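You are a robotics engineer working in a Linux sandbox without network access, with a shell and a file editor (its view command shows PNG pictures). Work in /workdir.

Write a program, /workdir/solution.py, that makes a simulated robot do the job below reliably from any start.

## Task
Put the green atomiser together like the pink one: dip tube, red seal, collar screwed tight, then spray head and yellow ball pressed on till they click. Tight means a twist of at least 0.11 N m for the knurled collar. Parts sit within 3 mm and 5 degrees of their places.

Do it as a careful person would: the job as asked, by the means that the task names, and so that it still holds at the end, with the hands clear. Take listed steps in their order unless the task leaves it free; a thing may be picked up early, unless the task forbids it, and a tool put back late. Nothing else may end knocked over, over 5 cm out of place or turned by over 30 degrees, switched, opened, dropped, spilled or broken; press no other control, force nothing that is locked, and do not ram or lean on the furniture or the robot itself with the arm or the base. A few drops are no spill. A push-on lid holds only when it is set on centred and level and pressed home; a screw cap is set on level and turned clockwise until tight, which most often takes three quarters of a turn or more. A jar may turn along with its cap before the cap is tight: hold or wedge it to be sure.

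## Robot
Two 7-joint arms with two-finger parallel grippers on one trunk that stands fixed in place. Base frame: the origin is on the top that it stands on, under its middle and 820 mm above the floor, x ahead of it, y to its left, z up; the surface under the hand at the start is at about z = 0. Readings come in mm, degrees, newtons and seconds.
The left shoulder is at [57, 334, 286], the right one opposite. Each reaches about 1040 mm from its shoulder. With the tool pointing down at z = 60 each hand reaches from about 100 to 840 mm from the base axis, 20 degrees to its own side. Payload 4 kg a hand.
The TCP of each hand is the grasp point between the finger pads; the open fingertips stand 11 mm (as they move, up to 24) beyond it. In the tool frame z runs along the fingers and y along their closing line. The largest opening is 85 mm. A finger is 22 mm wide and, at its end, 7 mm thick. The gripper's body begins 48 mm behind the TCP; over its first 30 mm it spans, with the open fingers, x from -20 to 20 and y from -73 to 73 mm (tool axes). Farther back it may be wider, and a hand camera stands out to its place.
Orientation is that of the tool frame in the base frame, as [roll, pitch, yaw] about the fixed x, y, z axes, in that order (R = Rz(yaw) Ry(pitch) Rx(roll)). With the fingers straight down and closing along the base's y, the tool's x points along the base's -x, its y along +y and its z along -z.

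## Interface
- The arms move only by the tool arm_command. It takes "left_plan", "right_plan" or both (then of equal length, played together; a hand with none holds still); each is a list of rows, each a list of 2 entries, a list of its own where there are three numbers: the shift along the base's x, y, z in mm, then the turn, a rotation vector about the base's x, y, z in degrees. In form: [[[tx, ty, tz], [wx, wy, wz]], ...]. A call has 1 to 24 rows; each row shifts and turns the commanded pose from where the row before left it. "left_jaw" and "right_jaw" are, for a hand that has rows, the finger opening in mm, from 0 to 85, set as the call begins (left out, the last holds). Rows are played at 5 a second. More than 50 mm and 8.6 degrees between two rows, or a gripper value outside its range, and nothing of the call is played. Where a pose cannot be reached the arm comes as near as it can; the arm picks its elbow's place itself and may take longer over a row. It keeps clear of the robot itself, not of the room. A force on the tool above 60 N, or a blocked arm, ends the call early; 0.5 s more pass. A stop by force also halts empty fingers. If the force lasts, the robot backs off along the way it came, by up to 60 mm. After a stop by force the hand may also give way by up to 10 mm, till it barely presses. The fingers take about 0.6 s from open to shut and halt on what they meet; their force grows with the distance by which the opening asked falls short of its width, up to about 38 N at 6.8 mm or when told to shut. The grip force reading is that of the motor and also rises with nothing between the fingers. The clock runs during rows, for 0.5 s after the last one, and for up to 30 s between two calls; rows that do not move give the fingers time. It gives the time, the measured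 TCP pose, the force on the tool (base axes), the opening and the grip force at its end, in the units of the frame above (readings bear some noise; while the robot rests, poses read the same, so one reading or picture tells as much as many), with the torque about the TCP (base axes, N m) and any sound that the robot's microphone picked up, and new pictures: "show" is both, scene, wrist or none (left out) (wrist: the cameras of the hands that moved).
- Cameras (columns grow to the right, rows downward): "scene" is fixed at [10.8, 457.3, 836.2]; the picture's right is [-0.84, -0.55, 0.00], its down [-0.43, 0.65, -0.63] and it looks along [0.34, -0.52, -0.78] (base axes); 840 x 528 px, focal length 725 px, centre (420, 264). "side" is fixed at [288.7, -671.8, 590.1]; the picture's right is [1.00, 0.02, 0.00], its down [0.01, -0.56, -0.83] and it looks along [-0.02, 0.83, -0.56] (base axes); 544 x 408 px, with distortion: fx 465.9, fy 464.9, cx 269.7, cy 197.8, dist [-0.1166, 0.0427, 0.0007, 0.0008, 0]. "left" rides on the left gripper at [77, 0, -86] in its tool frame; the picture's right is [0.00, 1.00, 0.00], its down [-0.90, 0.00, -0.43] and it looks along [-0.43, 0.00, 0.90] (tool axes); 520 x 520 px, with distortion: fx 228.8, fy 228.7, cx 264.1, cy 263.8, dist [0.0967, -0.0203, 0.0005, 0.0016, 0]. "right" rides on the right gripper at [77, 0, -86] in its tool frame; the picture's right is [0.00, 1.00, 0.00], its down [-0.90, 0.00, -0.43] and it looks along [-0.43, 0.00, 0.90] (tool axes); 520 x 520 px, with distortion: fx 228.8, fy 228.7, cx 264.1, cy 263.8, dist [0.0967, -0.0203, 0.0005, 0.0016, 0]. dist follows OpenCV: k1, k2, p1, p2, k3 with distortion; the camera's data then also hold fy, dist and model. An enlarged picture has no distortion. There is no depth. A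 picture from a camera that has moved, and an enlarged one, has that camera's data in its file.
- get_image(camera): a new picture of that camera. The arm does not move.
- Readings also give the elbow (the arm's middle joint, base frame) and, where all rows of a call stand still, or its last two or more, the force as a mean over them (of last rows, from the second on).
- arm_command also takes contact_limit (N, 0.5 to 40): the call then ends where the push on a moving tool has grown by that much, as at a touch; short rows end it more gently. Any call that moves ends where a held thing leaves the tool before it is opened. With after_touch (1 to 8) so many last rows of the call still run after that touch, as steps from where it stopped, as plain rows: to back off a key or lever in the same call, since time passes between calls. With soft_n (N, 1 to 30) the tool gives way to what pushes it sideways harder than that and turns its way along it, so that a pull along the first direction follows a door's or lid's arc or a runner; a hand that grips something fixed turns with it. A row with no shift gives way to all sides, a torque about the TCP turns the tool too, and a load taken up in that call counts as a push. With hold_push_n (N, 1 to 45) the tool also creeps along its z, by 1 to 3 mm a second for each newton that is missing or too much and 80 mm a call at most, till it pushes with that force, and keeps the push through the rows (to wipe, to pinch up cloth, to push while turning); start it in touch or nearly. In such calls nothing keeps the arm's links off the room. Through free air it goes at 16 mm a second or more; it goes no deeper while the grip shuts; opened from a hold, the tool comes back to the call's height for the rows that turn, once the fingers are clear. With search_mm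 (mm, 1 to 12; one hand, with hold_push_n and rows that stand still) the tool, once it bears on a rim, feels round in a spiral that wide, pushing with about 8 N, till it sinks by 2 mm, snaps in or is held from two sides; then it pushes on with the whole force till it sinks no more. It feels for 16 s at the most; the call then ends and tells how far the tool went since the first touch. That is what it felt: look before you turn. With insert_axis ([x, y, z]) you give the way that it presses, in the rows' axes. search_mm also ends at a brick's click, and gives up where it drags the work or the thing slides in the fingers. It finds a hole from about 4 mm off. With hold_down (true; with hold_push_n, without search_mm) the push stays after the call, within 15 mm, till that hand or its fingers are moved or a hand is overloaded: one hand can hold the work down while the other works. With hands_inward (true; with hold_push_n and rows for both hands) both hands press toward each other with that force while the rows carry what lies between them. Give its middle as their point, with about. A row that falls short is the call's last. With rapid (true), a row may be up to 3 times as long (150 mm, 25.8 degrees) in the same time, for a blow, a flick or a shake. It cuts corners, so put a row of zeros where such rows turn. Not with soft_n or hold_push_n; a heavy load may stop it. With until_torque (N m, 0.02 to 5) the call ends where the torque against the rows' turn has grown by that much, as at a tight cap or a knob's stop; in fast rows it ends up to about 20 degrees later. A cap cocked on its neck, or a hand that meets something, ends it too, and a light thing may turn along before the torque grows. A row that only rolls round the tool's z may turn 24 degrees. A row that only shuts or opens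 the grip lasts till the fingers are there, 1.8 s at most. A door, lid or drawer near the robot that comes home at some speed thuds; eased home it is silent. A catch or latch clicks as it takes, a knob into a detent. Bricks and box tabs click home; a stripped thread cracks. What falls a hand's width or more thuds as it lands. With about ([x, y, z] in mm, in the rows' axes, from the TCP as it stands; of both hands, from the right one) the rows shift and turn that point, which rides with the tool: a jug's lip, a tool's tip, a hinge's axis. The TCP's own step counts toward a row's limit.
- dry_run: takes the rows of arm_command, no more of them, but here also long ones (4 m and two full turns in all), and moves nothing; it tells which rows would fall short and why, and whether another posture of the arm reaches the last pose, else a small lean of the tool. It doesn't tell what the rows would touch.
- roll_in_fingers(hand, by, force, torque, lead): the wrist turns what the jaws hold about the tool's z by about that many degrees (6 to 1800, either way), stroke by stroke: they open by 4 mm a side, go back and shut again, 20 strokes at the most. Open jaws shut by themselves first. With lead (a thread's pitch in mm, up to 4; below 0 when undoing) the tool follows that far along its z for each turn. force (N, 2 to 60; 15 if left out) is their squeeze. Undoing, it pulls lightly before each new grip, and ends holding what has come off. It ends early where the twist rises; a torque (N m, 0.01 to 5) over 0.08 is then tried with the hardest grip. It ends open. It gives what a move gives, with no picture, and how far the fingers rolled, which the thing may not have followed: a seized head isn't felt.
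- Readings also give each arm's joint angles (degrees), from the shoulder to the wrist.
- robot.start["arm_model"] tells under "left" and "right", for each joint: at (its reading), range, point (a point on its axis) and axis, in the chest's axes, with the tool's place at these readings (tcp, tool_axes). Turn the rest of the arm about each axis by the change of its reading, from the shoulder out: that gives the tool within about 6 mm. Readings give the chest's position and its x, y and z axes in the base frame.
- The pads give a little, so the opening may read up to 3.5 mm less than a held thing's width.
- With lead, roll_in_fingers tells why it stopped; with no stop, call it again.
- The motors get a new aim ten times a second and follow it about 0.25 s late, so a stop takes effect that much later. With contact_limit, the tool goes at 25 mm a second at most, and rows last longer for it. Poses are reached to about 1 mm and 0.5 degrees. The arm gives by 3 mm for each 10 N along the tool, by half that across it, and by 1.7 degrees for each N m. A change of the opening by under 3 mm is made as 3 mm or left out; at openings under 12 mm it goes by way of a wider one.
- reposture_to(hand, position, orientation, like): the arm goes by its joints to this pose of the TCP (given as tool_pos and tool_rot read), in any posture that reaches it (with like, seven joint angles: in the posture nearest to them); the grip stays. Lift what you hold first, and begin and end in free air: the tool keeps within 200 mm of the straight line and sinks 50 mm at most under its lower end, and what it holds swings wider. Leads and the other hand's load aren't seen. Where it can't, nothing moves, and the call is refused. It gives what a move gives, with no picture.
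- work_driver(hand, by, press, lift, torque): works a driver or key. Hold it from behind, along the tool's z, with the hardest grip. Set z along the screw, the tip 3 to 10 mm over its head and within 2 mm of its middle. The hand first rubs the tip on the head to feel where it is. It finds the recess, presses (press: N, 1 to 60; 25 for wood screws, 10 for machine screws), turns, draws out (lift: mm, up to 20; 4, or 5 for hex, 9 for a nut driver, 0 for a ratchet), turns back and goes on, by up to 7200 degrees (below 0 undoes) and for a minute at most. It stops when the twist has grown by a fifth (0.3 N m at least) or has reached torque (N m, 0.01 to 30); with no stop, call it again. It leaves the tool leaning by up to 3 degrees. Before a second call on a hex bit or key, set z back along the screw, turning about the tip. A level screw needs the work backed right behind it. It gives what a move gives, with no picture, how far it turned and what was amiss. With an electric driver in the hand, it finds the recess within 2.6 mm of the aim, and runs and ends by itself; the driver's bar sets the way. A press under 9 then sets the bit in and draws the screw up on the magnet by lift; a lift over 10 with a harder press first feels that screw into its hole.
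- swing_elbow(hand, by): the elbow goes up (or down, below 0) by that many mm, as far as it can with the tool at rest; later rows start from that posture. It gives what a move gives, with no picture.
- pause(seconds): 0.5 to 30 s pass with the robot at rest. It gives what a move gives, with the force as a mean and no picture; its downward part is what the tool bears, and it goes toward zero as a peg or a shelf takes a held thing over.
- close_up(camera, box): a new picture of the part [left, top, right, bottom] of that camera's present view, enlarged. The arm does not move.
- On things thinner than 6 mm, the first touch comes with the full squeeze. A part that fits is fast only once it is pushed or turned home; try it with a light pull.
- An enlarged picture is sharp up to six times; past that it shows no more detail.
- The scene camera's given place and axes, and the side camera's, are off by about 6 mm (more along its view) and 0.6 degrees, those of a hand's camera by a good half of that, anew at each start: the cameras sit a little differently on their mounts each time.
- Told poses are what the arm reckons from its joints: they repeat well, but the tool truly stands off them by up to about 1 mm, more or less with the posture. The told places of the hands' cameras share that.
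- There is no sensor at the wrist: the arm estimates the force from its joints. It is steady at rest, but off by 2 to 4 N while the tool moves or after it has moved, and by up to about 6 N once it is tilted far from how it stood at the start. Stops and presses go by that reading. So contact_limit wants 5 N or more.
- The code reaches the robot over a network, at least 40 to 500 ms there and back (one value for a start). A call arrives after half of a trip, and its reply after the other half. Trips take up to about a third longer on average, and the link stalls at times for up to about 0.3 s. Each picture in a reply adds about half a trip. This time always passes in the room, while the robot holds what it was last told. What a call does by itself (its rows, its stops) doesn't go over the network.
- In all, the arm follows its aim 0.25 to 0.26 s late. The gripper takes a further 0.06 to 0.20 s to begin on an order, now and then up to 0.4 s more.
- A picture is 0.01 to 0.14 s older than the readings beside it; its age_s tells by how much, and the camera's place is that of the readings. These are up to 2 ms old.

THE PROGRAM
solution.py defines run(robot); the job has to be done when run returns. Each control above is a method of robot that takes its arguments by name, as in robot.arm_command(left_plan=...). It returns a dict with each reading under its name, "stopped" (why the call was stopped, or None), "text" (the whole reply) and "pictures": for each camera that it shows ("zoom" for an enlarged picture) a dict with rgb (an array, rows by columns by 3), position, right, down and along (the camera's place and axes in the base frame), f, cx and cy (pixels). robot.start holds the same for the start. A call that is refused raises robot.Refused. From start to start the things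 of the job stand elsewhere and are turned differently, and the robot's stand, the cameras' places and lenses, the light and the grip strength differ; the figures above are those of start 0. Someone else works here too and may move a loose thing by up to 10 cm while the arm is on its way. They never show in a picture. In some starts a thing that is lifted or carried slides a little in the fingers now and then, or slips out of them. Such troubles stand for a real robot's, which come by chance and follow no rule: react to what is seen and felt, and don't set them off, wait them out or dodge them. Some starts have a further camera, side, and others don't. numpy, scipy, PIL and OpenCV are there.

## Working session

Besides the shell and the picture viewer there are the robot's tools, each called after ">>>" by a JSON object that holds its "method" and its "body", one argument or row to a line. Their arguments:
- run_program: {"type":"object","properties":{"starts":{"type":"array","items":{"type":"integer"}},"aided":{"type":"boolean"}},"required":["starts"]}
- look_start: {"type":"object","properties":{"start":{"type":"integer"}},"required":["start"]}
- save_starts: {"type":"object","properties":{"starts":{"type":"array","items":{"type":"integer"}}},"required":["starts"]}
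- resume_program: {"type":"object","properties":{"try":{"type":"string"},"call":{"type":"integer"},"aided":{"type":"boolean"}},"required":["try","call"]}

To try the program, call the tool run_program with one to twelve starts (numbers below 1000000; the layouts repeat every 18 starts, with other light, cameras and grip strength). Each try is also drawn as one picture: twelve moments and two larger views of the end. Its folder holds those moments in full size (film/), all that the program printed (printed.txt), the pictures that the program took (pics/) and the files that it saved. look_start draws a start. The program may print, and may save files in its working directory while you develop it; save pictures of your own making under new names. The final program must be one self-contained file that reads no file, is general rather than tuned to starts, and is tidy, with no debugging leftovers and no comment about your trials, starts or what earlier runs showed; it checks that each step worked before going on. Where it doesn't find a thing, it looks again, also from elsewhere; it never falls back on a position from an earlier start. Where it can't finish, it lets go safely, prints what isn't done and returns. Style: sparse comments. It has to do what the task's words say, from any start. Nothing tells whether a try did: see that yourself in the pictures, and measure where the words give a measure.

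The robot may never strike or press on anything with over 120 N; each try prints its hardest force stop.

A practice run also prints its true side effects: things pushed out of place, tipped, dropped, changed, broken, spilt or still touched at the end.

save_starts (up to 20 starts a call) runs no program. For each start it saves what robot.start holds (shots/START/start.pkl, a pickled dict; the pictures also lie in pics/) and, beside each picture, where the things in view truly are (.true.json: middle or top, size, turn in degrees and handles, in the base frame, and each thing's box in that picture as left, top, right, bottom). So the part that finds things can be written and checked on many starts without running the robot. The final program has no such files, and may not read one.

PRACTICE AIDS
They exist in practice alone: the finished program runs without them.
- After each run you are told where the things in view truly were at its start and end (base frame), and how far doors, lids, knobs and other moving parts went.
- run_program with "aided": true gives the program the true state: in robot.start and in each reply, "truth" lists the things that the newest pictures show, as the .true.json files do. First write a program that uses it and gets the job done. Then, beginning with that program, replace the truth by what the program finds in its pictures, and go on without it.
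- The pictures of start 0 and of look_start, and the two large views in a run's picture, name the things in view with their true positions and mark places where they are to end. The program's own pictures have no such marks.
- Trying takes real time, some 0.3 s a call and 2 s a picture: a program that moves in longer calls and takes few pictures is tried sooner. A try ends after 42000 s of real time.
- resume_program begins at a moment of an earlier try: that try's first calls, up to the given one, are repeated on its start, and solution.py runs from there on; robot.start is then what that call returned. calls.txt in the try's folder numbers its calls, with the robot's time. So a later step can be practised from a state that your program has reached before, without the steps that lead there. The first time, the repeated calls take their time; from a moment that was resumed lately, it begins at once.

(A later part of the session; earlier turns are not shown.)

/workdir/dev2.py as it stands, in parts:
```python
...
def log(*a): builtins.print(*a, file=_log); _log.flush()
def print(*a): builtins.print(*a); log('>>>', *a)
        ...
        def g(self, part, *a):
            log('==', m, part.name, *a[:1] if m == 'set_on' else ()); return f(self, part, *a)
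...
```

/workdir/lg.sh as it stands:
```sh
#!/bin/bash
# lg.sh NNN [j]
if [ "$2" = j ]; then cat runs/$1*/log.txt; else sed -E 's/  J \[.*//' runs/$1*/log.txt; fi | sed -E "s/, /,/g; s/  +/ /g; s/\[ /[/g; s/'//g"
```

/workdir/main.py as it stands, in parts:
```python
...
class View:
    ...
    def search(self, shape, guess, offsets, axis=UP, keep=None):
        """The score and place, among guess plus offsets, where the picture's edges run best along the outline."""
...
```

>>> {"method": "resume_program", "body": {
  "try": "019_start43",
  "call": 152,
  "aided": true
}}

```text
start 43: the program ran to its end; ended at 397 s after 79 calls; force stops 0; side effects: none; picture: runs/022_start43/film.png
truly, at the start (base frame, mm): dip tube middle [390.0, 101.0, 56.0], turned -102.0 degrees; neck seal middle [381.0, 180.0, 26.0], turned -102.0 degrees; knurled collar middle [293.0, 173.0, 21.0], turned -102.0 degrees; spray head middle [262.0, -183.0, 26.0], turned -102.0 degrees; squeeze ball middle [203.0, -246.0, 36.0], turned -102.0 degrees; nail lamp button middle [510.0, -221.0, 109.0], slid to -0.0 (shut 0.0, open 3.0); toothbrush charger plug middle [605.0, -318.0, 260.0], turned -102.0 degrees; nail lamp plug middle [647.0, -123.0, 260.0], turned -102.0 degrees; finished pink atomiser middle [307.0, -265.0, 92.0], turned -102.0 degrees; ring box middle [534.0, -324.0, 497.0], turned -101.0 degrees; nail lamp middle [502.0, -163.0, 53.0], turned -102.0 degrees; curling wand plug middle [586.0, -406.0, 260.0], turned -102.0 degrees; toothbrush charger cord middle [593.0, -302.0, 85.0]; green atomiser bottle middle [290.0, -103.0, 49.0], turned -102.0 degrees; battery charger plug middle [572.0, -470.0, 260.0], turned -102.0 degrees; curling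 wand cord middle [469.0, -388.0, 49.0]
truly, at the end (base frame, mm): dip tube middle [291.0, -103.0, 72.0], turned -104.0 degrees; neck seal middle [291.0, -104.0, 90.0], turned -104.0 degrees; knurled collar middle [291.0, -103.0, 86.0], turned -120.0 degrees; spray head middle [287.0, -102.0, 118.0], turned -101.0 degrees; squeeze ball middle [292.0, -103.0, 147.0], turned -72.0 degrees; lavender oil bottle pump middle [266.0, -619.0, 157.0], slid to -0.0 (shut 0.0, open 14.0); oil diffuser lid middle [407.0, -634.0, 108.0], turned to -0.0 degrees (shut 0.0, open 100.0); oil diffuser plug middle [544.0, -602.0, 260.0], turned -102.0 degrees; lavender oil bottle middle [272.0, -620.0, 67.0], turned -102.0 degrees; battery charger plug middle [572.0, -470.0, 260.0], turned -102.0 degrees; diffuser button middle [336.0, -619.0, 21.0], slid to -0.0 (shut 0.0, open 3.0); sprung minus contact middle [416.0, -472.0, 24.0], slid to -0.0 (shut 0.0, open 4.0); oil diffuser middle [404.0, -633.0, 45.0], turned -102.0 degrees; oil diffuser cord middle [532.0, -588.0, 83.0]; rechargeable cell middle [296.0, -437.0, 8.0], turned -82.0 degrees; battery charger middle [428.0, -475.0, 14.0], turned -102.0 degrees
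truly, parts that move: nail lamp button slides from 0 (shut) to 3 (open) mm: -0 at the start, -0 to -0 on the way, -0 at the end; hair dryer switch turns from 0 (shut) to 50 (open) degrees: -0 at the start, -0 to -0 on the way, -0 at the end; oil diffuser lid turns from 0 (shut) to 100 (open) degrees: -0 at the start, -0 to -0 on the way, -0 at the end; diffuser button slides from 0 (shut) to 3 (open) mm: -0 at the start, -0 to -0 on the way, -0 at the end; sprung minus contact slides from 0 (shut) to 4 (open) mm: -0 at the start, -0 to -0 on the way, -0 at the end; wax heat dial turns from 0 (shut) to 140 (open) degrees: 0 at the start, 0 to 0 on the way, 0 at the end; cleaner start button slides from 0 (shut) to 3 (open) mm: -0 at the start, -0 to -0 on the way, -0 at the end; curling wand switch turns from 0 (shut) to 50 (open) degrees: -0 at the start, -0 to -0 on the way, -0 at the end
```

```bash
cd /workdir && ./lg.sh 022 | grep -v spot | sed -E 's/p tube [^;]*; //; s/k seal [^;]*; //' | cut -c1-150
```

```text
== press_on spray head
#1 313s l [290.9,-102.6,137.9] y-12 F [0,3,3] gap 17.9 
#2 314s l [290.9,-102.7,137.7] y-12 F [0,4,6] gap 17.9 
#3 315s l [290.9,-102.6,137.4] y-12 F [-1,3,8] gap 17.9 
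#4 316s l [291.0,-102.7,136.8] y-12 F [-2,5,12] gap 17.9 
#5 317s l [290.9,-102.6,136.4] y-12 F [-1,4,16] gap 17.9 
#6 318s l [290.9,-102.6,135.8] y-12 F [-1,4,18] gap 17.9 
#7 319s l [291.0,-102.7,135.5] y-12 F [-1,4,20] gap 17.9 
#8 320s l [290.8,-102.8,135.3] y-12 F [0,3,22] gap 17.9 
#9 320s l [291.0,-102.6,134.3] y-12 tilt0.9,0.7 F [0,2,24] gap 17.9 
#10 321s l [291.0,-102.8,132.1] y-12 tilt0.9,0.7 F [0,2,23] gap 17.9 
#11 322s l [291.0,-102.8,130.5] y-12 tilt1.0,0.8 F [0,3,24] gap 17.9 
#12 323s l [291.0,-102.8,128.2] y-12 tilt0.9,0.8 F [0,2,24] gap 17.9 
#13 324s l [291.2,-103.0,128.1] y-12 F [0,1,6] gap 17.9 
#14 326s l {jaw: 32.0} [291.2,-103.0,128.1] y-12 F [0,1,0] gap 31.6 
#15 327s l [290.4,-101.2,170.6] y-12 F [0,2,0] gap 31.6 
 T collar [291,-103,86] y-120 t0; y head [288,-102,122] y-102 t1; e ball [203,-246,36] y-102 t0; bottle [291,-103,49] y-104 t0
 fit v1 spray head [291.05 -103.08 107.73] tool [-1.02 -1.7 62.87] lean [1.1 0.1] sup 0.91 zs2.5
#17 328s l [291.4,-104.1,169.8] y-12 F [-1,2,-1] gap 31.6 
#18 330s l [291.0,-102.9,169.9] y-12 F [0,2,-1] gap 31.6 
#19 332s l {cl: 7} [291.0,-102.6,155.3] y-12 F [0,2,-1] gap 31.6 
#20 333s l {jaw: 10.0} [290.9,-102.6,155.2] y-12 F [0,2,-1] gap 9.2 
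#21 334s l [291.0,-102.7,152.8] y-12 F [0,2,0] gap 9.2 
#22 334s l [291.0,-103.1,151.6] y-12 F [0,2,1] gap 9.2 
#23 335s l [291.1,-102.9,151.4] y-12 F [-1,1,3] gap 9.2 
#24 336s l [291.0,-102.9,151.3] y-12 F [0,1,6] gap 9.2 
#25 337s l [291.0,-102.7,151.2] y-12 F [0,1,10] gap 9.2 
#26 338s l [290.9,-102.7,151.1] y-12 F [1,1,13] gap 9.2 
#27 339s l [291.0,-102.3,150.7] y-12 F [0,1,16] gap 9.2 
#28 340s l [291.0,-102.5,150.6] y-12 F [0,3,20] gap 9.2 
#29 341s l [291.2,-102.5,150.5] y-12 F [-1,3,23] gap 9.2 
#30 342s l [291.1,-102.6,150.2] y-12 F [0,3,26] gap 9.2 
#31 343s l [290.7,-102.4,146.4] y-12 F [-2,2,22] gap 9.2 [heard: snap] 
#32 344s l [290.9,-102.5,146.7] y-12 F [-3,1,9] gap 9.2 
#33 345s l {jaw: 32.0} [291.1,-100.7,143.8] y-12 F [0,2,0] gap 31.9 
#34 346s l [291.2,-100.8,174.2] y-12 F [0,2,-1] gap 31.9 
 T collar [290,-103,86] y-120 t0; y head [287,-102,118] y-101 t1; e ball [203,-246,36] y-102 t0; bottle [290,-103,49] y-103 t0
 fit v2 spray head [291.17 -102.94 103.27] tool [-0.54 -1.97 70.93] lean [-0. -1.4] sup 0.91 zs2.5
== straighten spray head
 fit v2 collar [290.51 -103.21 77.2 ] tool [0.01 -2.33 97. ] lean [-0. 0.] sup 0.69 zs0
== pick ball
#36 348s l [291.5,-101.3,215.5] y-12 F [-1,2,-1] gap 31.9 
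#37 350s l {jaw: 85.0} [330.1,150.2,270.7] y-0 F [0,2,1] gap 85.1 
 T collar [290,-103,86] y-120 t0; y head [287,-102,118] y-101 t1; e ball [203,-246,36] y-102 t0
#39 353s l {jaw: 85.0} [331.0,-99.5,271.7] y-0 F [-1,2,-1] gap 85.1 
 T collar [290,-103,86] y-120 t0; y head [287,-102,118] y-101 t1; e ball [203,-246,36] y-102 t0; bottle [290,-103,49] y-103 t0
#41 356s l [203.5,-245.3,215.5] y-30 F [0,2,0] gap 85.1 
 T collar [290,-103,86] y-120 t0; y head [287,-102,118] y-101 t1; e ball [203,-246,36] y-102 t0; bottle [290,-103,49] y-103 t0
 fit v5 ball [203.5 -246.33 11.76] tool [-0.87 -1.96 203.73] lean [0. -0.] sup 1.00 zs15
 fit v5 ball [203.44 -246.3 12. ] tool [-0.8 -1.96 203.49] lean [-0. 0.] sup 1.00 zs0
#43 359s l {jaw: 45.0} [203.7,-246.1,215.0] y-30 F [0,3,0] gap 45.1 
 dry -30 True
#45 360s l [203.8,-246.1,215.2] y-30 F [0,3,0] gap 45.1 
#46 361s l [203.3,-246.7,94.0] y-30 F [0,2,0] gap 45.1 
 T collar [290,-103,86] y-120 t0; y head [287,-102,118] y-101 t1; e ball [203,-246,36] y-102 t0; bottle [290,-103,49] y-103 t0
 fit v6 ball [203. -245.74 12.58] tool [0.6 0.53 81.42] lean [0. -0.] sup 0.97 zs15
 fit v6 ball [203.27 -245.88 12. ] tool [0.29 0.55 82. ] lean [0. -0.] sup 0.92 zs0
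#48 363s l [203.9,-245.8,94.8] y-30 F [0,2,0] gap 45.1 
#49 364s l [203.8,-246.0,95.0] y-30 F [0,2,1] gap 45.1 
#50 365s l [203.5,-246.1,95.0] y-30 F [0,3,0] gap 45.1 
#51 368s l {cl: 7} [203.2,-246.1,53.9] y-30 F [0,2,0] gap 45.1 
#52 369s l {jaw: 0.0} [203.4,-246.2,54.6] y-30 F [0,2,1] gap 30.0 
#53 370s l [203.2,-245.5,74.0] y-30 F [0,2,0] gap 30.0 
== set_on ball None
#54 372s l [203.3,-246.0,215.5] y-30 F [-1,2,-1] gap 30.0 
#55 373s l [290.3,-102.5,214.9] y0 F [0,1,0] gap 30.0 
 T collar [290,-103,86] y-120 t0; y head [287,-102,118] y-101 t1; e ball [291,-103,196] y-72 t0; bottle [290,-103,49] y-103 t0
 fit v7 spray head [290.93 -103.26 104. ] tool [-1.21 -1.15 110.89] lean [-0. -0.] sup 0.73 zs0
#57 375s l [291.7,-103.7,187.6] y-0 F [0,2,0] gap 31.1 
 T collar [290,-103,86] y-120 t0; y head [287,-102,118] y-101 t1; e ball [292,-104,169] y-72 t0; bottle [290,-103,49] y-103 t0
 fit v8 ball [291.33 -103.7 145.14] tool [0.15 -0.08 42.46] lean [-0.3 -0. ] sup 0.97 HELD
#59 376s l [291.0,-103.0,178.9] y-0 F [0,1,0] gap 31.6 
#60 377s l [291.5,-103.4,179.0] y-0 F [-1,2,-1] gap 31.6 
#61 380s l {cl: 7} [291.3,-103.6,167.1] y-0 F [0,3,0] gap 31.6 TOUCH 
== press_on ball
#62 380s l [291.4,-103.6,167.0] y-0 F [0,4,3] gap 31.6 
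#63 381s l [291.3,-103.4,167.0] y-0 F [0,3,6] gap 31.6 
#64 382s l [291.3,-103.4,166.9] y-0 F [-1,3,10] gap 31.6 
#65 383s l [291.3,-103.4,166.8] y-0 F [-1,4,14] gap 31.6 
#66 384s l [291.3,-103.6,166.8] y-0 F [-2,5,18] gap 31.6 
#67 385s l [291.2,-103.4,166.7] y-0 F [-2,3,21] gap 31.6 
#68 386s l [291.2,-103.4,166.6] y-0 F [-2,3,22] gap 31.6 
#69 387s l [291.0,-102.8,165.6] y-0 F [-2,5,26] gap 31.6 [heard: snap] 
#70 388s l [291.2,-103.1,165.6] y-0 F [-2,5,7] gap 31.6 
#71 389s l {jaw: 45.0} [291.3,-103.1,165.5] y-0 F [-1,3,0] gap 44.8 
#72 391s l [291.4,-102.8,207.2] y-0 F [0,2,0] gap 44.8 
 T collar [291,-103,86] y-120 t0; y head [287,-102,118] y-101 t0; e ball [292,-103,147] y-72 t0; bottle [291,-103,49] y-103 t0
 fit v9 ball [291.05 -103.63 124.11] tool [0.2 -0.83 83.09] lean [0.3 0. ] sup 0.97 zs2.5
== straighten ball
 fit v9 collar [290.74 -103.72 77.2 ] tool [0.43 -0.92 130. ] lean [-0. 0.] sup 0.66 zs0
#74 392s l [291.5,-102.9,211.1] y-0 F [0,1,-2] gap 44.8 
#75 393s l [291.2,-102.3,214.7] y-0 F [0,2,-1] gap 44.8 
#76 397s l [330.0,540.9,269.2] y70 F [0,1,0] gap 44.8 
```

```bash
cd /workdir && cat main.py dev2.py > solution.py && cat > sm.py <<'E'
import sys,glob,re
# one summary per run
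for a in sys.argv[1:]:
  for d in sorted(glob.glob(f'runs/{a}')):
    L=open(d+'/log.txt').read().split('\n')
    calls=[l for l in L if l.startswith('#')]
    print('##',d[5:],calls[-1].split()[:2] if calls else '')
    out=[]; cur=''
    for l in L:
        if l.startswith('=='): out.append('\n  '+l.split()[2][:4]+':' if l.startswith('== pick') else ' '+l.split()[1][:5])
        elif l.startswith('>>>'): out.append(' <'+l[4:]+'>')
        elif 'MOUNT' in l: out.append(' M'+str([round(float(x),1) for x in re.findall(r'-?[\d.]+',l)[:3]]).replace(' ','')+('FAIL' if 'None' in l else ''))
        elif 'fit v' in l and 'zs15' not in l and 'zs10' not in l:
            sup=re.search(r'sup ([\d.]+)',l).group(1)[1:]; nums=[[float(x) for x in g.split()] for g in re.findall(r'\[([^\]]*)\]',l)]
            if 'HELD' in l: out.append(f' H({nums[1][0]:.1f},{nums[1][1]:.1f},{nums[1][2]:.1f} l{nums[2][0]:.0f},{nums[2][1]:.0f} {sup})')
            elif 'zs2.5' in l: out.append(f' z{nums[0][2]:.1f} l{nums[2][0]:.0f},{nums[2][1]:.0f} {sup}')
            else: out.append(' '+sup)
        elif 'dry' in l and 'False' in l: out.append(' dryX')
        elif l.startswith('#'):
            F=re.search(r'F \[[^\]]*, (-?\d+)\]',l).group(1); z=re.search(r'(-?[\d.]+) *\] y',l).group(1)
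            if 'heard' in l: out.append(' '+re.search(r'heard: ([^\']*)',l).group(1)+'@'+F)
            if 'TOUCH' in l: out.append(f' T{z}')
            elif 'roll' in l: out.append(' r'+re.search(r'rolled: (-?\d+)',l).group(1)+('!' if 'torque asked' in l else ''))
            elif 'reach' in l: out.append(' REACH')
            else:
                m=re.search(r'gap [\d.]+ (\S.*?)   J',l)
                if m and 'heard' not in l and m.group(1).strip(): out.append(' {'+m.group(1)[:90]+'}')
            if "'jaw': 0.0" in l: out.append(' '+l.split()[2]+'g'+re.search(r'gap ([\d.]+)',l).group(1))
    print(''.join(out))
    T=[l for l in L if l.startswith('   T')]
    if T: print(T[-1].replace(', ',','))
E
python3 sm.py 022*
```

```text
## 022_start43 ['#76', '397s']
 press z107.7 l1,0 .91 snap@22 z103.3 l-0,-1 .91 strai .69
  ball: .00 .92 lg30.0 set_o .73 H(0.1,-0.1,42.5 l-0,-0 .97) T167.1 press snap@26 z124.1 l0,0 .97 strai .66
   T p tube [291,-103,72] y-104 t0; k seal [291,-104,90] y-104 t0; collar [291,-103,86] y-120 t0; y head [287,-102,118] y-101 t0; e ball [292,-103,147] y-72 t0; bottle [291,-103,49] y-103 t0
```

>>> {"method": "run_program", "body": {
  "starts": [40,41,46,47,48,49,50,52,53,54,55,57],
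  "aided": true
}}

```text
start 40: the program ran to its end; ended at 421 s after 209 calls; force stops 0; side effects: none; picture: runs/023_start40/film.png
truly, at the start (base frame, mm): dip tube middle [325.0, 194.0, 56.0], turned -83.0 degrees; neck seal middle [291.0, 266.0, 26.0], turned -83.0 degrees; knurled collar middle [209.0, 230.0, 21.0], turned -83.0 degrees; spray head middle [297.0, -116.0, 26.0], turned -83.0 degrees; squeeze ball middle [263.0, -195.0, 36.0], turned -83.0 degrees; wax warmer plug middle [616.0, 266.0, 260.0], turned -83.0 degrees; ring box middle [601.0, -160.0, 497.0], turned -81.0 degrees; ring box lid middle [600.0, -160.0, 519.0], turned to -0.0 degrees (shut 0.0, open 115.0); roller heater lid middle [463.0, 413.0, 102.0], turned to -0.0 degrees (shut 0.0, open 95.0); finished pink atomiser middle [367.0, -178.0, 92.0], turned -83.0 degrees; make-up lamp switch middle [652.0, -21.0, 375.0], turned to 50.0 degrees (shut 0.0, open 50.0); nail lamp button middle [545.0, -70.0, 109.0], slid to -0.0 (shut 0.0, open 3.0); wax heat dial middle [395.0, 178.0, 40.0], turned to 0.0 degrees (shut 0.0, open 140.0); toothbrush charger plug middle [666.0, -130.0, 260.0], turned -83.0 degrees; perfume bottle middle [606.0, -256.0, 517.0], turned -90.0 degrees; nail lamp plug middle [641.0, 68.0, 260.0], turned -83.0 degrees
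truly, at the end (base frame, mm): dip tube middle [297.0, -31.0, 72.0], turned -79.0 degrees; neck seal middle [298.0, -31.0, 90.0], turned -77.0 degrees; knurled collar middle [297.0, -31.0, 86.0], turned -123.0 degrees; spray head middle [293.0, -30.0, 118.0], turned -94.0 degrees; squeeze ball middle [297.0, -31.0, 147.0], turned -83.0 degrees; lavender oil bottle pump middle [445.0, -526.0, 157.0], slid to -0.0 (shut 0.0, open 14.0); ultrasonic cleaner lid middle [414.0, 654.0, 99.0], turned to -0.0 degrees (shut 0.0, open 100.0); lavender oil bottle middle [451.0, -525.0, 67.0], turned -83.0 degrees; hot roller middle [287.0, 497.0, 30.0], turned 97.0 degrees; hair dryer switch middle [287.0, 440.0, 48.0], turned to -0.0 degrees (shut 0.0, open 50.0); roller heater lid middle [463.0, 413.0, 102.0], turned to -0.0 degrees (shut 0.0, open 95.0); hair dryer plug middle [577.0, 574.0, 260.0], turned -83.0 degrees; cleaner start button middle [349.0, 596.0, 25.0], slid to -0.0 (shut 0.0, open 3.0); roller heater plug middle [587.0, 495.0, 260.0], turned -83.0 degrees; hair dryer cord middle [493.0, 565.0, 56.0]; ultrasonic cleaner middle [410.0, 654.0, 48.0], turned -83.0 degrees
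truly, parts that move: ring box lid turns from 0 (shut) to 115 (open) degrees: -0 at the start, -0 to -0 on the way, -0 at the end; roller heater lid turns from 0 (shut) to 95 (open) degrees: -0 at the start, -0 to -0 on the way, -0 at the end; make-up lamp switch turns from 0 (shut) to 50 (open) degrees: 50 at the start, 50 to 50 on the way, 50 at the end; nail lamp button slides from 0 (shut) to 3 (open) mm: -0 at the start, -0 to -0 on the way, -0 at the end; wax heat dial turns from 0 (shut) to 140 (open) degrees: 0 at the start, 0 to 0 on the way, 0 at the end; ultrasonic cleaner lid turns from 0 (shut) to 100 (open) degrees: -0 at the start, -0 to -0 on the way, -0 at the end; hair dryer switch turns from 0 (shut) to 50 (open) degrees: -0 at the start, -0 to -0 on the way, -0 at the end; cleaner start button slides from 0 (shut) to 3 (open) mm: -0 at the start, -0 to -0 on the way, -0 at the end
The atomiser is put together.

start 41: the program ran to its end; ended at 413 s after 203 calls; force stops 0; side effects: none; picture: runs/023_start41/film.png
truly, at the start (base frame, mm): dip tube middle [297.0, 178.0, 56.0], turned -92.0 degrees; neck seal middle [275.0, 254.0, 26.0], turned -92.0 degrees; knurled collar middle [189.0, 232.0, 21.0], turned -92.0 degrees; spray head middle [219.0, -124.0, 26.0], turned -92.0 degrees; squeeze ball middle [172.0, -196.0, 36.0], turned -92.0 degrees; roller heater plug middle [605.0, 431.0, 260.0], turned -92.0 degrees; toothbrush charger plug middle [580.0, -198.0, 260.0], turned -92.0 degrees; nail lamp plug middle [588.0, 1.0, 260.0], turned -92.0 degrees; ring box middle [512.0, -217.0, 497.0], turned -91.0 degrees; nail lamp button middle [471.0, -119.0, 109.0], slid to -0.0 (shut 0.0, open 3.0); curling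 wand plug middle [577.0, -288.0, 260.0], turned -92.0 degrees; ring box lid middle [511.0, -217.0, 519.0], turned to -0.0 degrees (shut 0.0, open 115.0); roller heater lid middle [469.0, 371.0, 102.0], turned to -0.0 degrees (shut 0.0, open 95.0); wax warmer plug middle [596.0, 201.0, 260.0], turned -92.0 degrees; perfume bottle middle [578.0, -198.0, 516.0], turned -93.0 degrees; perfume bottle middle [579.0, -246.0, 519.0], turned -93.0 degrees
truly, at the end (base frame, mm): dip tube middle [233.0, -39.0, 72.0], turned -111.0 degrees; neck seal middle [233.0, -38.0, 90.0], turned -89.0 degrees; knurled collar middle [233.0, -40.0, 86.0], turned -159.0 degrees; spray head middle [229.0, -39.0, 118.0], turned -92.0 degrees; squeeze ball middle [233.0, -40.0, 147.0], turned -82.0 degrees; lavender oil bottle pump middle [297.0, -553.0, 157.0], slid to -0.0 (shut 0.0, open 14.0); oil diffuser lid middle [438.0, -543.0, 108.0], turned to -0.0 degrees (shut 0.0, open 100.0); lavender oil bottle middle [303.0, -553.0, 67.0], turned -92.0 degrees; ultrasonic cleaner lid middle [461.0, 617.0, 99.0], turned to -0.0 degrees (shut 0.0, open 100.0); oil diffuser plug middle [569.0, -488.0, 260.0], turned -92.0 degrees; hot roller middle [309.0, 483.0, 30.0], turned 88.0 degrees; diffuser button middle [367.0, -540.0, 21.0], slid to -0.0 (shut 0.0, open 3.0); hair dryer switch middle [300.0, 426.0, 48.0], turned to -0.0 degrees (shut 0.0, open 50.0); cleaner start button middle [387.0, 570.0, 25.0], slid to -0.0 (shut 0.0, open 3.0); oil diffuser middle [436.0, -543.0, 45.0], turned -92.0 degrees; roller heater lid middle [469.0, 371.0, 102.0], turned to -0.0 degrees (shut 0.0, open 95.0)
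truly, parts that move: nail lamp button slides from 0 (shut) to 3 (open) mm: -0 at the start, -0 to -0 on the way, -0 at the end; ring box lid turns from 0 (shut) to 115 (open) degrees: -0 at the start, -0 to -0 on the way, -0 at the end; roller heater lid turns from 0 (shut) to 95 (open) degrees: -0 at the start, -0 to -0 on the way, -0 at the end; ultrasonic cleaner lid turns from 0 (shut) to 100 (open) degrees: -0 at the start, -0 to -0 on the way, -0 at the end; hair dryer switch turns from 0 (shut) to 50 (open) degrees: -0 at the start, -0 to -0 on the way, -0 at the end; cleaner start button slides from 0 (shut) to 3 (open) mm: -0 at the start, -0 to -0 on the way, -0 at the end; oil diffuser lid turns from 0 (shut) to 100 (open) degrees: -0 at the start, -0 to -0 on the way, -0 at the end; wax heat dial turns from 0 (shut) to 140 (open) degrees: 0 at the start, 0 to 0 on the way, 0 at the end
The atomiser is put together.

start 46: the program ran to its end; ended at 354 s after 214 calls; force stops 1, the hardest at 60 N; side effects: none; picture: runs/023_start46/film.png
truly, at the start (base frame, mm): dip tube middle [375.0, 145.0, 56.0], turned -95.0 degrees; neck seal middle [356.0, 221.0, 26.0], turned -95.0 degrees; knurled collar middle [270.0, 203.0, 21.0], turned -95.0 degrees; spray head middle [285.0, -154.0, 26.0], turned -95.0 degrees; squeeze ball middle [235.0, -224.0, 36.0], turned -95.0 degrees; nail lamp button middle [536.0, -159.0, 109.0], slid to -0.0 (shut 0.0, open 3.0); toothbrush charger plug middle [642.0, -243.0, 260.0], turned -95.0 degrees; finished pink atomiser middle [340.0, -229.0, 92.0], turned -95.0 degrees; green atomiser bottle middle [303.0, -70.0, 49.0], turned -95.0 degrees; wax heat dial middle [440.0, 114.0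, 40.0], turned to 0.0 degrees (shut 0.0, open 140.0); wax warmer plug middle [675.0, 155.0, 260.0], turned -95.0 degrees; nail lamp middle [521.0, -103.0, 53.0], turned -95.0 degrees; curling wand plug middle [635.0, -333.0, 260.0], turned -95.0 degrees; atomiser work board middle [303.0, 0.0, 35.0], turned -95.0 degrees; roller heater switch middle [480.0, 261.0, 28.0], turned to -0.0 degrees (shut 0.0, open 50.0); roller heater lid middle [555.0, 331.0, 102.0], turned to -0.0 degrees (shut 0.0, open 95.0)
truly, at the end (base frame, mm): dip tube middle [304.0, -71.0, 72.0], turned -100.0 degrees; neck seal middle [304.0, -70.0, 90.0], turned -100.0 degrees; knurled collar middle [303.0, -70.0, 86.0], turned -107.0 degrees; spray head middle [300.0, -70.0, 118.0], turned -95.0 degrees; squeeze ball middle [303.0, -71.0, 147.0], turned -95.0 degrees; lavender oil bottle pump middle [345.0, -585.0, 157.0], slid to -0.0 (shut 0.0, open 14.0); lavender oil bottle middle [351.0, -586.0, 67.0], turned -95.0 degrees; oil diffuser lid middle [486.0, -582.0, 108.0], turned to -0.0 degrees (shut 0.0, open 100.0); hot roller middle [400.0, 449.0, 30.0], turned 85.0 degrees; diffuser button middle [415.0, -576.0, 21.0], slid to -0.0 (shut 0.0, open 3.0); hair dryer switch middle [388.0, 392.0, 48.0], turned to -0.0 degrees (shut 0.0, open 50.0); curling wand middle [243.0, -492.0, 18.0], turned -95.0 degrees; curling wand switch middle [246.0, -392.0, 44.0], turned to -0.0 degrees (shut 0.0, open 50.0); ultrasonic cleaner lid middle [557.0, 576.0, 99.0], turned to -0.0 degrees (shut 0.0, open 100.0); hair dryer middle [368.0, 361.0, 36.0], turned -95.0 degrees; cleaner start button middle [481.0, 532.0, 25.0], slid to -0.0 (shut 0.0, open 3.0)
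truly, parts that move: nail lamp button slides from 0 (shut) to 3 (open) mm: -0 at the start, -0 to -0 on the way, -0 at the end; wax heat dial turns from 0 (shut) to 140 (open) degrees: 0 at the start, 0 to 0 on the way, 0 at the end; roller heater switch turns from 0 (shut) to 50 (open) degrees: -0 at the start, -0 to -0 on the way, -0 at the end; roller heater lid turns from 0 (shut) to 95 (open) degrees: -0 at the start, -0 to -0 on the way, -0 at the end; hair dryer switch turns from 0 (shut) to 50 (open) degrees: -0 at the start, -0 to -0 on the way, -0 at the end; ultrasonic cleaner lid turns from 0 (shut) to 100 (open) degrees: -0 at the start, -0 to -0 on the way, -0 at the end; cleaner start button slides from 0 (shut) to 3 (open) mm: -0 at the start, -0 to -0 on the way, -0 at the end; lavender oil bottle pump slides from 0 (shut) to 14 (open) mm: -0 at the start, -0 to -0 on the way, -0 at the end
The atomiser is put together.

start 47: the program ran to its end; ended at 339 s after 183 calls; force stops 0; side effects: none; picture: runs/023_start47/film.png
truly, at the start (base frame, mm): dip tube middle [309.0, 201.0, 56.0], turned -85.0 degrees; neck seal middle [277.0, 273.0, 26.0], turned -85.0 degrees; knurled collar middle [195.0, 241.0, 21.0], turned -85.0 degrees; spray head middle [269.0, -109.0, 26.0], turned -85.0 degrees; squeeze ball middle [232.0, -186.0, 36.0], turned -85.0 degrees; roller heater plug middle [582.0, 491.0, 260.0], turned -85.0 degrees; wax warmer plug middle [602.0, 261.0, 260.0], turned -85.0 degrees; toothbrush charger plug middle [637.0, -137.0, 260.0], turned -85.0 degrees; nail lamp button middle [518.0, -72.0, 109.0], slid to -0.0 (shut 0.0, open 3.0); hair dryer plug middle [575.0, 570.0, 260.0], turned -85.0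 degrees; roller heater lid middle [455.0, 414.0, 102.0], turned to -0.0 degrees (shut 0.0, open 95.0); curling wand plug middle [645.0, -227.0, 260.0], turned -85.0 degrees; nail lamp plug middle [619.0, 62.0, 260.0], turned -85.0 degrees; ring box middle [571.0, -164.0, 497.0], turned -84.0 degrees; nail lamp middle [493.0, -19.0, 53.0], turned -85.0 degrees; finished pink atomiser middle [336.0, -173.0, 92.0], turned -85.0 degrees
truly, at the end (base frame, mm): dip tube middle [274.0, -23.0, 72.0], turned -86.0 degrees; neck seal middle [274.0, -22.0, 90.0], turned -73.0 degrees; knurled collar middle [273.0, -23.0, 86.0], turned -130.0 degrees; spray head middle [253.0, -97.0, 19.0], turned -118.0 degrees; squeeze ball middle [232.0, -186.0, 36.0], turned -85.0 degrees; lavender oil bottle pump middle [401.0, -524.0, 157.0], slid to -0.0 (shut 0.0, open 14.0); lavender oil bottle middle [407.0, -524.0, 67.0], turned -85.0 degrees; ultrasonic cleaner lid middle [415.0, 657.0, 99.0], turned to -0.0 degrees (shut 0.0, open 100.0); roller heater lid middle [455.0, 414.0, 102.0], turned to -0.0 degrees (shut 0.0, open 95.0); hair dryer switch middle [280.0, 447.0, 48.0], turned to -0.0 degrees (shut 0.0, open 50.0); hot roller middle [282.0, 505.0, 30.0], turned 95.0 degrees; hair dryer plug middle [575.0, 570.0, 260.0], turned -85.0 degrees; cleaner start button middle [348.0, 601.0, 25.0], slid to -0.0 (shut 0.0, open 3.0); roller heater plug middle [582.0, 491.0, 260.0], turned -85.0 degrees; oil diffuser lid middle [540.0, -497.0, 108.0], turned to -0.0 degrees (shut 0.0, open 100.0); hair dryer cord middle [491.0, 564.0, 56.0]
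truly, parts that move: nail lamp button slides from 0 (shut) to 3 (open) mm: -0 at the start, -0 to -0 on the way, -0 at the end; roller heater lid turns from 0 (shut) to 95 (open) degrees: -0 at the start, -0 to -0 on the way, -0 at the end; ultrasonic cleaner lid turns from 0 (shut) to 100 (open) degrees: -0 at the start, -0 to -0 on the way, -0 at the end; hair dryer switch turns from 0 (shut) to 50 (open) degrees: -0 at the start, -0 to -0 on the way, -0 at the end; cleaner start button slides from 0 (shut) to 3 (open) mm: -0 at the start, -0 to -0 on the way, -0 at the end; lavender oil bottle pump slides from 0 (shut) to 14 (open) mm: -0 at the start, -0 to -0 on the way, -0 at the end; oil diffuser lid turns from 0 (shut) to 100 (open) degrees: -0 at the start, -0 to -0 on the way, -0 at the end; wax heat dial turns from 0 (shut) to 140 (open) degrees: 0 at the start, 0 to 0 on the way, 0 at the end
the spray head slipped out of the fingers; trying again
the spray head slipped out of the fingers; trying again
Stopped: the spray head was not found. Not done: spray head, ball.

start 48: the program ran to its end; ended at 408 s after 212 calls; force stops 0; side effects: none; picture: runs/023_start48/film.png
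truly, at the start (base frame, mm): dip tube middle [387.0, 108.0, 56.0], turned -96.0 degrees; neck seal middle [370.0, 185.0, 26.0], turned -96.0 degrees; knurled collar middle [283.0, 170.0, 21.0], turned -96.0 degrees; spray head middle [288.0, -188.0, 26.0], turned -96.0 degrees; squeeze ball middle [237.0, -256.0, 36.0], turned -96.0 degrees; toothbrush charger plug middle [643.0, -287.0, 260.0], turned -96.0 degrees; nail lamp button middle [539.0, -200.0, 109.0], slid to -0.0 (shut 0.0, open 3.0); make-up lamp switch middle [655.0, -178.0, 375.0], turned to 50.0 degrees (shut 0.0, open 50.0); curling wand plug middle [633.0, -377.0, 260.0], turned -96.0 degrees; nail lamp plug middle [665.0, -88.0, 260.0], turned -96.0 degrees; ring box middle [574.0, -301.0, 497.0], turned -95.0 degrees; battery charger plug middle [626.0, -441.0, 260.0], turned -96.0 degrees; toothbrush charger cord middle [630.0, -272.0, 85.0]; nail lamp middle [525.0, -144.0, 53.0], turned -96.0 degrees; perfume bottle middle [641.0, -286.0, 516.0], turned -97.0 degrees; finished pink atomiser middle [341.0, -264.0, 92.0], turned -96.0 degrees
truly, at the end (base frame, mm): dip tube middle [308.0, -104.0, 72.0], turned -95.0 degrees; neck seal middle [308.0, -104.0, 90.0], turned -96.0 degrees; knurled collar middle [308.0, -105.0, 86.0], turned -118.0 degrees; spray head middle [304.0, -104.0, 118.0], turned -97.0 degrees; squeeze ball middle [308.0, -105.0, 148.0], turned -76.0 degrees; lavender oil bottle pump middle [336.0, -621.0, 157.0], slid to -0.0 (shut 0.0, open 14.0); lavender oil bottle middle [343.0, -622.0, 67.0], turned -96.0 degrees; oil diffuser lid middle [478.0, -621.0, 108.0], turned to -0.0 degrees (shut 0.0, open 100.0); curling wand switch middle [244.0, -425.0,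 44.0], turned to -0.0 degrees (shut 0.0, open 50.0); diffuser button middle [407.0, -613.0, 21.0], slid to -0.0 (shut 0.0, open 3.0); curling wand middle [238.0, -525.0, 18.0], turned -96.0 degrees; rechargeable cell middle [348.0, -437.0, 8.0], turned -76.0 degrees; oil diffuser plug middle [612.0, -575.0, 260.0], turned -96.0 degrees; hot roller middle [420.0, 411.0, 30.0], turned 84.0 degrees; sprung minus contact middle [471.0, -460.0, 24.0], slid to -0.0 (shut 0.0, open 4.0); oil diffuser middle [475.0, -621.0, 45.0], turned -96.0 degrees
truly, parts that move: nail lamp button slides from 0 (shut) to 3 (open) mm: -0 at the start, -0 to -0 on the way, -0 at the end; make-up lamp switch turns from 0 (shut) to 50 (open) degrees: 50 at the start, 50 to 50 on the way, 50 at the end; hair dryer switch turns from 0 (shut) to 50 (open) degrees: -0 at the start, -0 to -0 on the way, -0 at the end; ultrasonic cleaner lid turns from 0 (shut) to 100 (open) degrees: -0 at the start, -0 to -0 on the way, -0 at the end; cleaner start button slides from 0 (shut) to 3 (open) mm: -0 at the start, -0 to -0 on the way, -0 at the end; curling wand switch turns from 0 (shut) to 50 (open) degrees: -0 at the start, -0 to -0 on the way, -0 at the end; oil diffuser lid turns from 0 (shut) to 100 (open) degrees: -0 at the start, -0 to -0 on the way, -0 at the end; sprung minus contact slides from 0 (shut) to 4 (open) mm: -0 at the start, -0 to -0 on the way, -0 at the end
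The atomiser is put together.

start 49: the program ran to its end; ended at 444 s after 245 calls; force stops 0; side effects: none; picture: runs/023_start49/film.png
truly, at the start (base frame, mm): dip tube middle [333.0, 211.0, 56.0], turned -84.0 degrees; neck seal middle [299.0, 283.0, 26.0], turned -84.0 degrees; knurled collar middle [218.0, 248.0, 21.0], turned -84.0 degrees; spray head middle [301.0, -99.0, 26.0], turned -84.0 degrees; squeeze ball middle [265.0, -177.0, 36.0], turned -84.0 degrees; wax warmer plug middle [624.0, 279.0, 260.0], turned -84.0 degrees; make-up lamp switch middle [657.0, -9.0, 375.0], turned to 50.0 degrees (shut 0.0, open 50.0); toothbrush charger plug middle [669.0, -119.0, 260.0], turned -84.0 degrees; roller heater lid middle [474.0, 428.0, 102.0], turned to -0.0 degrees (shut 0.0, open 95.0); nail lamp plug middle [647.0, 80.0, 260.0], turned -84.0 degrees; nail lamp button middle [549.0, -57.0, 109.0], slid to -0.0 (shut 0.0, open 3.0); curling wand plug middle [679.0, -208.0, 260.0], turned -84.0 degrees; wax warmer cord middle [609.0, 288.0, 83.0]; roller heater switch middle [413.0, 346.0, 28.0], turned to -0.0 degrees (shut 0.0, open 50.0); hair dryer plug middle [590.0, 587.0, 260.0], turned -84.0 degrees; wax heat dial middle [402.0, 194.0, 40.0], turned to 0.0 degrees (shut 0.0, open 140.0)
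truly, at the end (base frame, mm): dip tube middle [302.0, -14.0, 72.0], turned -87.0 degrees; neck seal middle [302.0, -14.0, 90.0], turned -87.0 degrees; knurled collar middle [302.0, -14.0, 86.0], turned -127.0 degrees; spray head middle [298.0, -14.0, 118.0], turned -84.0 degrees; squeeze ball middle [302.0, -15.0, 148.0], turned -84.0 degrees; lavender oil bottle pump middle [442.0, -511.0, 157.0], slid to -0.0 (shut 0.0, open 14.0); ultrasonic cleaner lid middle [428.0, 669.0, 99.0], turned to -0.0 degrees (shut 0.0, open 100.0); hair dryer switch middle [298.0, 457.0, 48.0], turned to -0.0 degrees (shut 0.0, open 50.0); lavender oil bottle middle [448.0, -511.0, 67.0], turned -84.0 degrees; hot roller middle [299.0, 514.0, 30.0], turned 96.0 degrees; roller heater lid middle [474.0, 428.0, 102.0], turned to -0.0 degrees (shut 0.0, open 95.0); cleaner start button middle [362.0, 612.0, 25.0], slid to -0.0 (shut 0.0, open 3.0); hair dryer plug middle [590.0, 587.0, 260.0], turned -84.0 degrees; hair dryer middle [284.0, 422.0, 36.0], turned -84.0 degrees; hair dryer cord middle [506.0, 579.0, 56.0]; curling wand middle [325.0, -439.0, 18.0], turned -84.0 degrees
truly, parts that move: make-up lamp switch turns from 0 (shut) to 50 (open) degrees: 50 at the start, 50 to 50 on the way, 50 at the end; roller heater lid turns from 0 (shut) to 95 (open) degrees: -0 at the start, -0 to -0 on the way, -0 at the end; nail lamp button slides from 0 (shut) to 3 (open) mm: -0 at the start, -0 to -0 on the way, -0 at the end; roller heater switch turns from 0 (shut) to 50 (open) degrees: -0 at the start, -0 to -0 on the way, -0 at the end; wax heat dial turns from 0 (shut) to 140 (open) degrees: 0 at the start, 0 to 0 on the way, 0 at the end; hair dryer switch turns from 0 (shut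) to 50 (open) degrees: -0 at the start, -0 to -0 on the way, -0 at the end; ultrasonic cleaner lid turns from 0 (shut) to 100 (open) degrees: -0 at the start, -0 to -0 on the way, -0 at the end; cleaner start button slides from 0 (shut) to 3 (open) mm: -0 at the start, -0 to -0 on the way, -0 at the end
The atomiser is put together.

start 50: the program ran to its end; ended at 354 s after 197 calls; force stops 0; side effects: none; picture: runs/023_start50/film.png
truly, at the start (base frame, mm): dip tube middle [367.0, 153.0, 56.0], turned -91.0 degrees; neck seal middle [343.0, 228.0, 26.0], turned -91.0 degrees; knurled collar middle [258.0, 205.0, 21.0], turned -91.0 degrees; spray head middle [295.0, -151.0, 26.0], turned -91.0 degrees; squeeze ball middle [250.0, -223.0, 36.0], turned -91.0 degrees; wax warmer plug middle [665.0, 183.0, 260.0], turned -91.0 degrees; roller heater lid middle [535.0, 350.0, 102.0], turned to -0.0 degrees (shut 0.0, open 95.0); roller heater plug middle [669.0, 413.0, 260.0], turned -91.0 degrees; roller heater switch middle [464.0, 276.0, 28.0], turned to -0.0 degrees (shut 0.0, open 50.0); roller heater middle [535.0, 350.0, 35.0], turned -91.0 degrees; wax warmer cord middle [651.0, 194.0, 83.0]; hair dryer plug middle [670.0, 493.0, 260.0], turned -91.0 degrees; hair dryer switch middle [364.0, 401.0, 48.0], turned to -0.0 degrees (shut 0.0, open 50.0); wax heat dial middle [434.0, 127.0, 40.0], turned to 0.0 degrees (shut 0.0, open 140.0); ring box middle [590.0, -237.0, 497.0], turned -89.0 degrees; nail lamp button middle [547.0, -140.0, 109.0], slid to -0.0 (shut 0.0, open 3.0)
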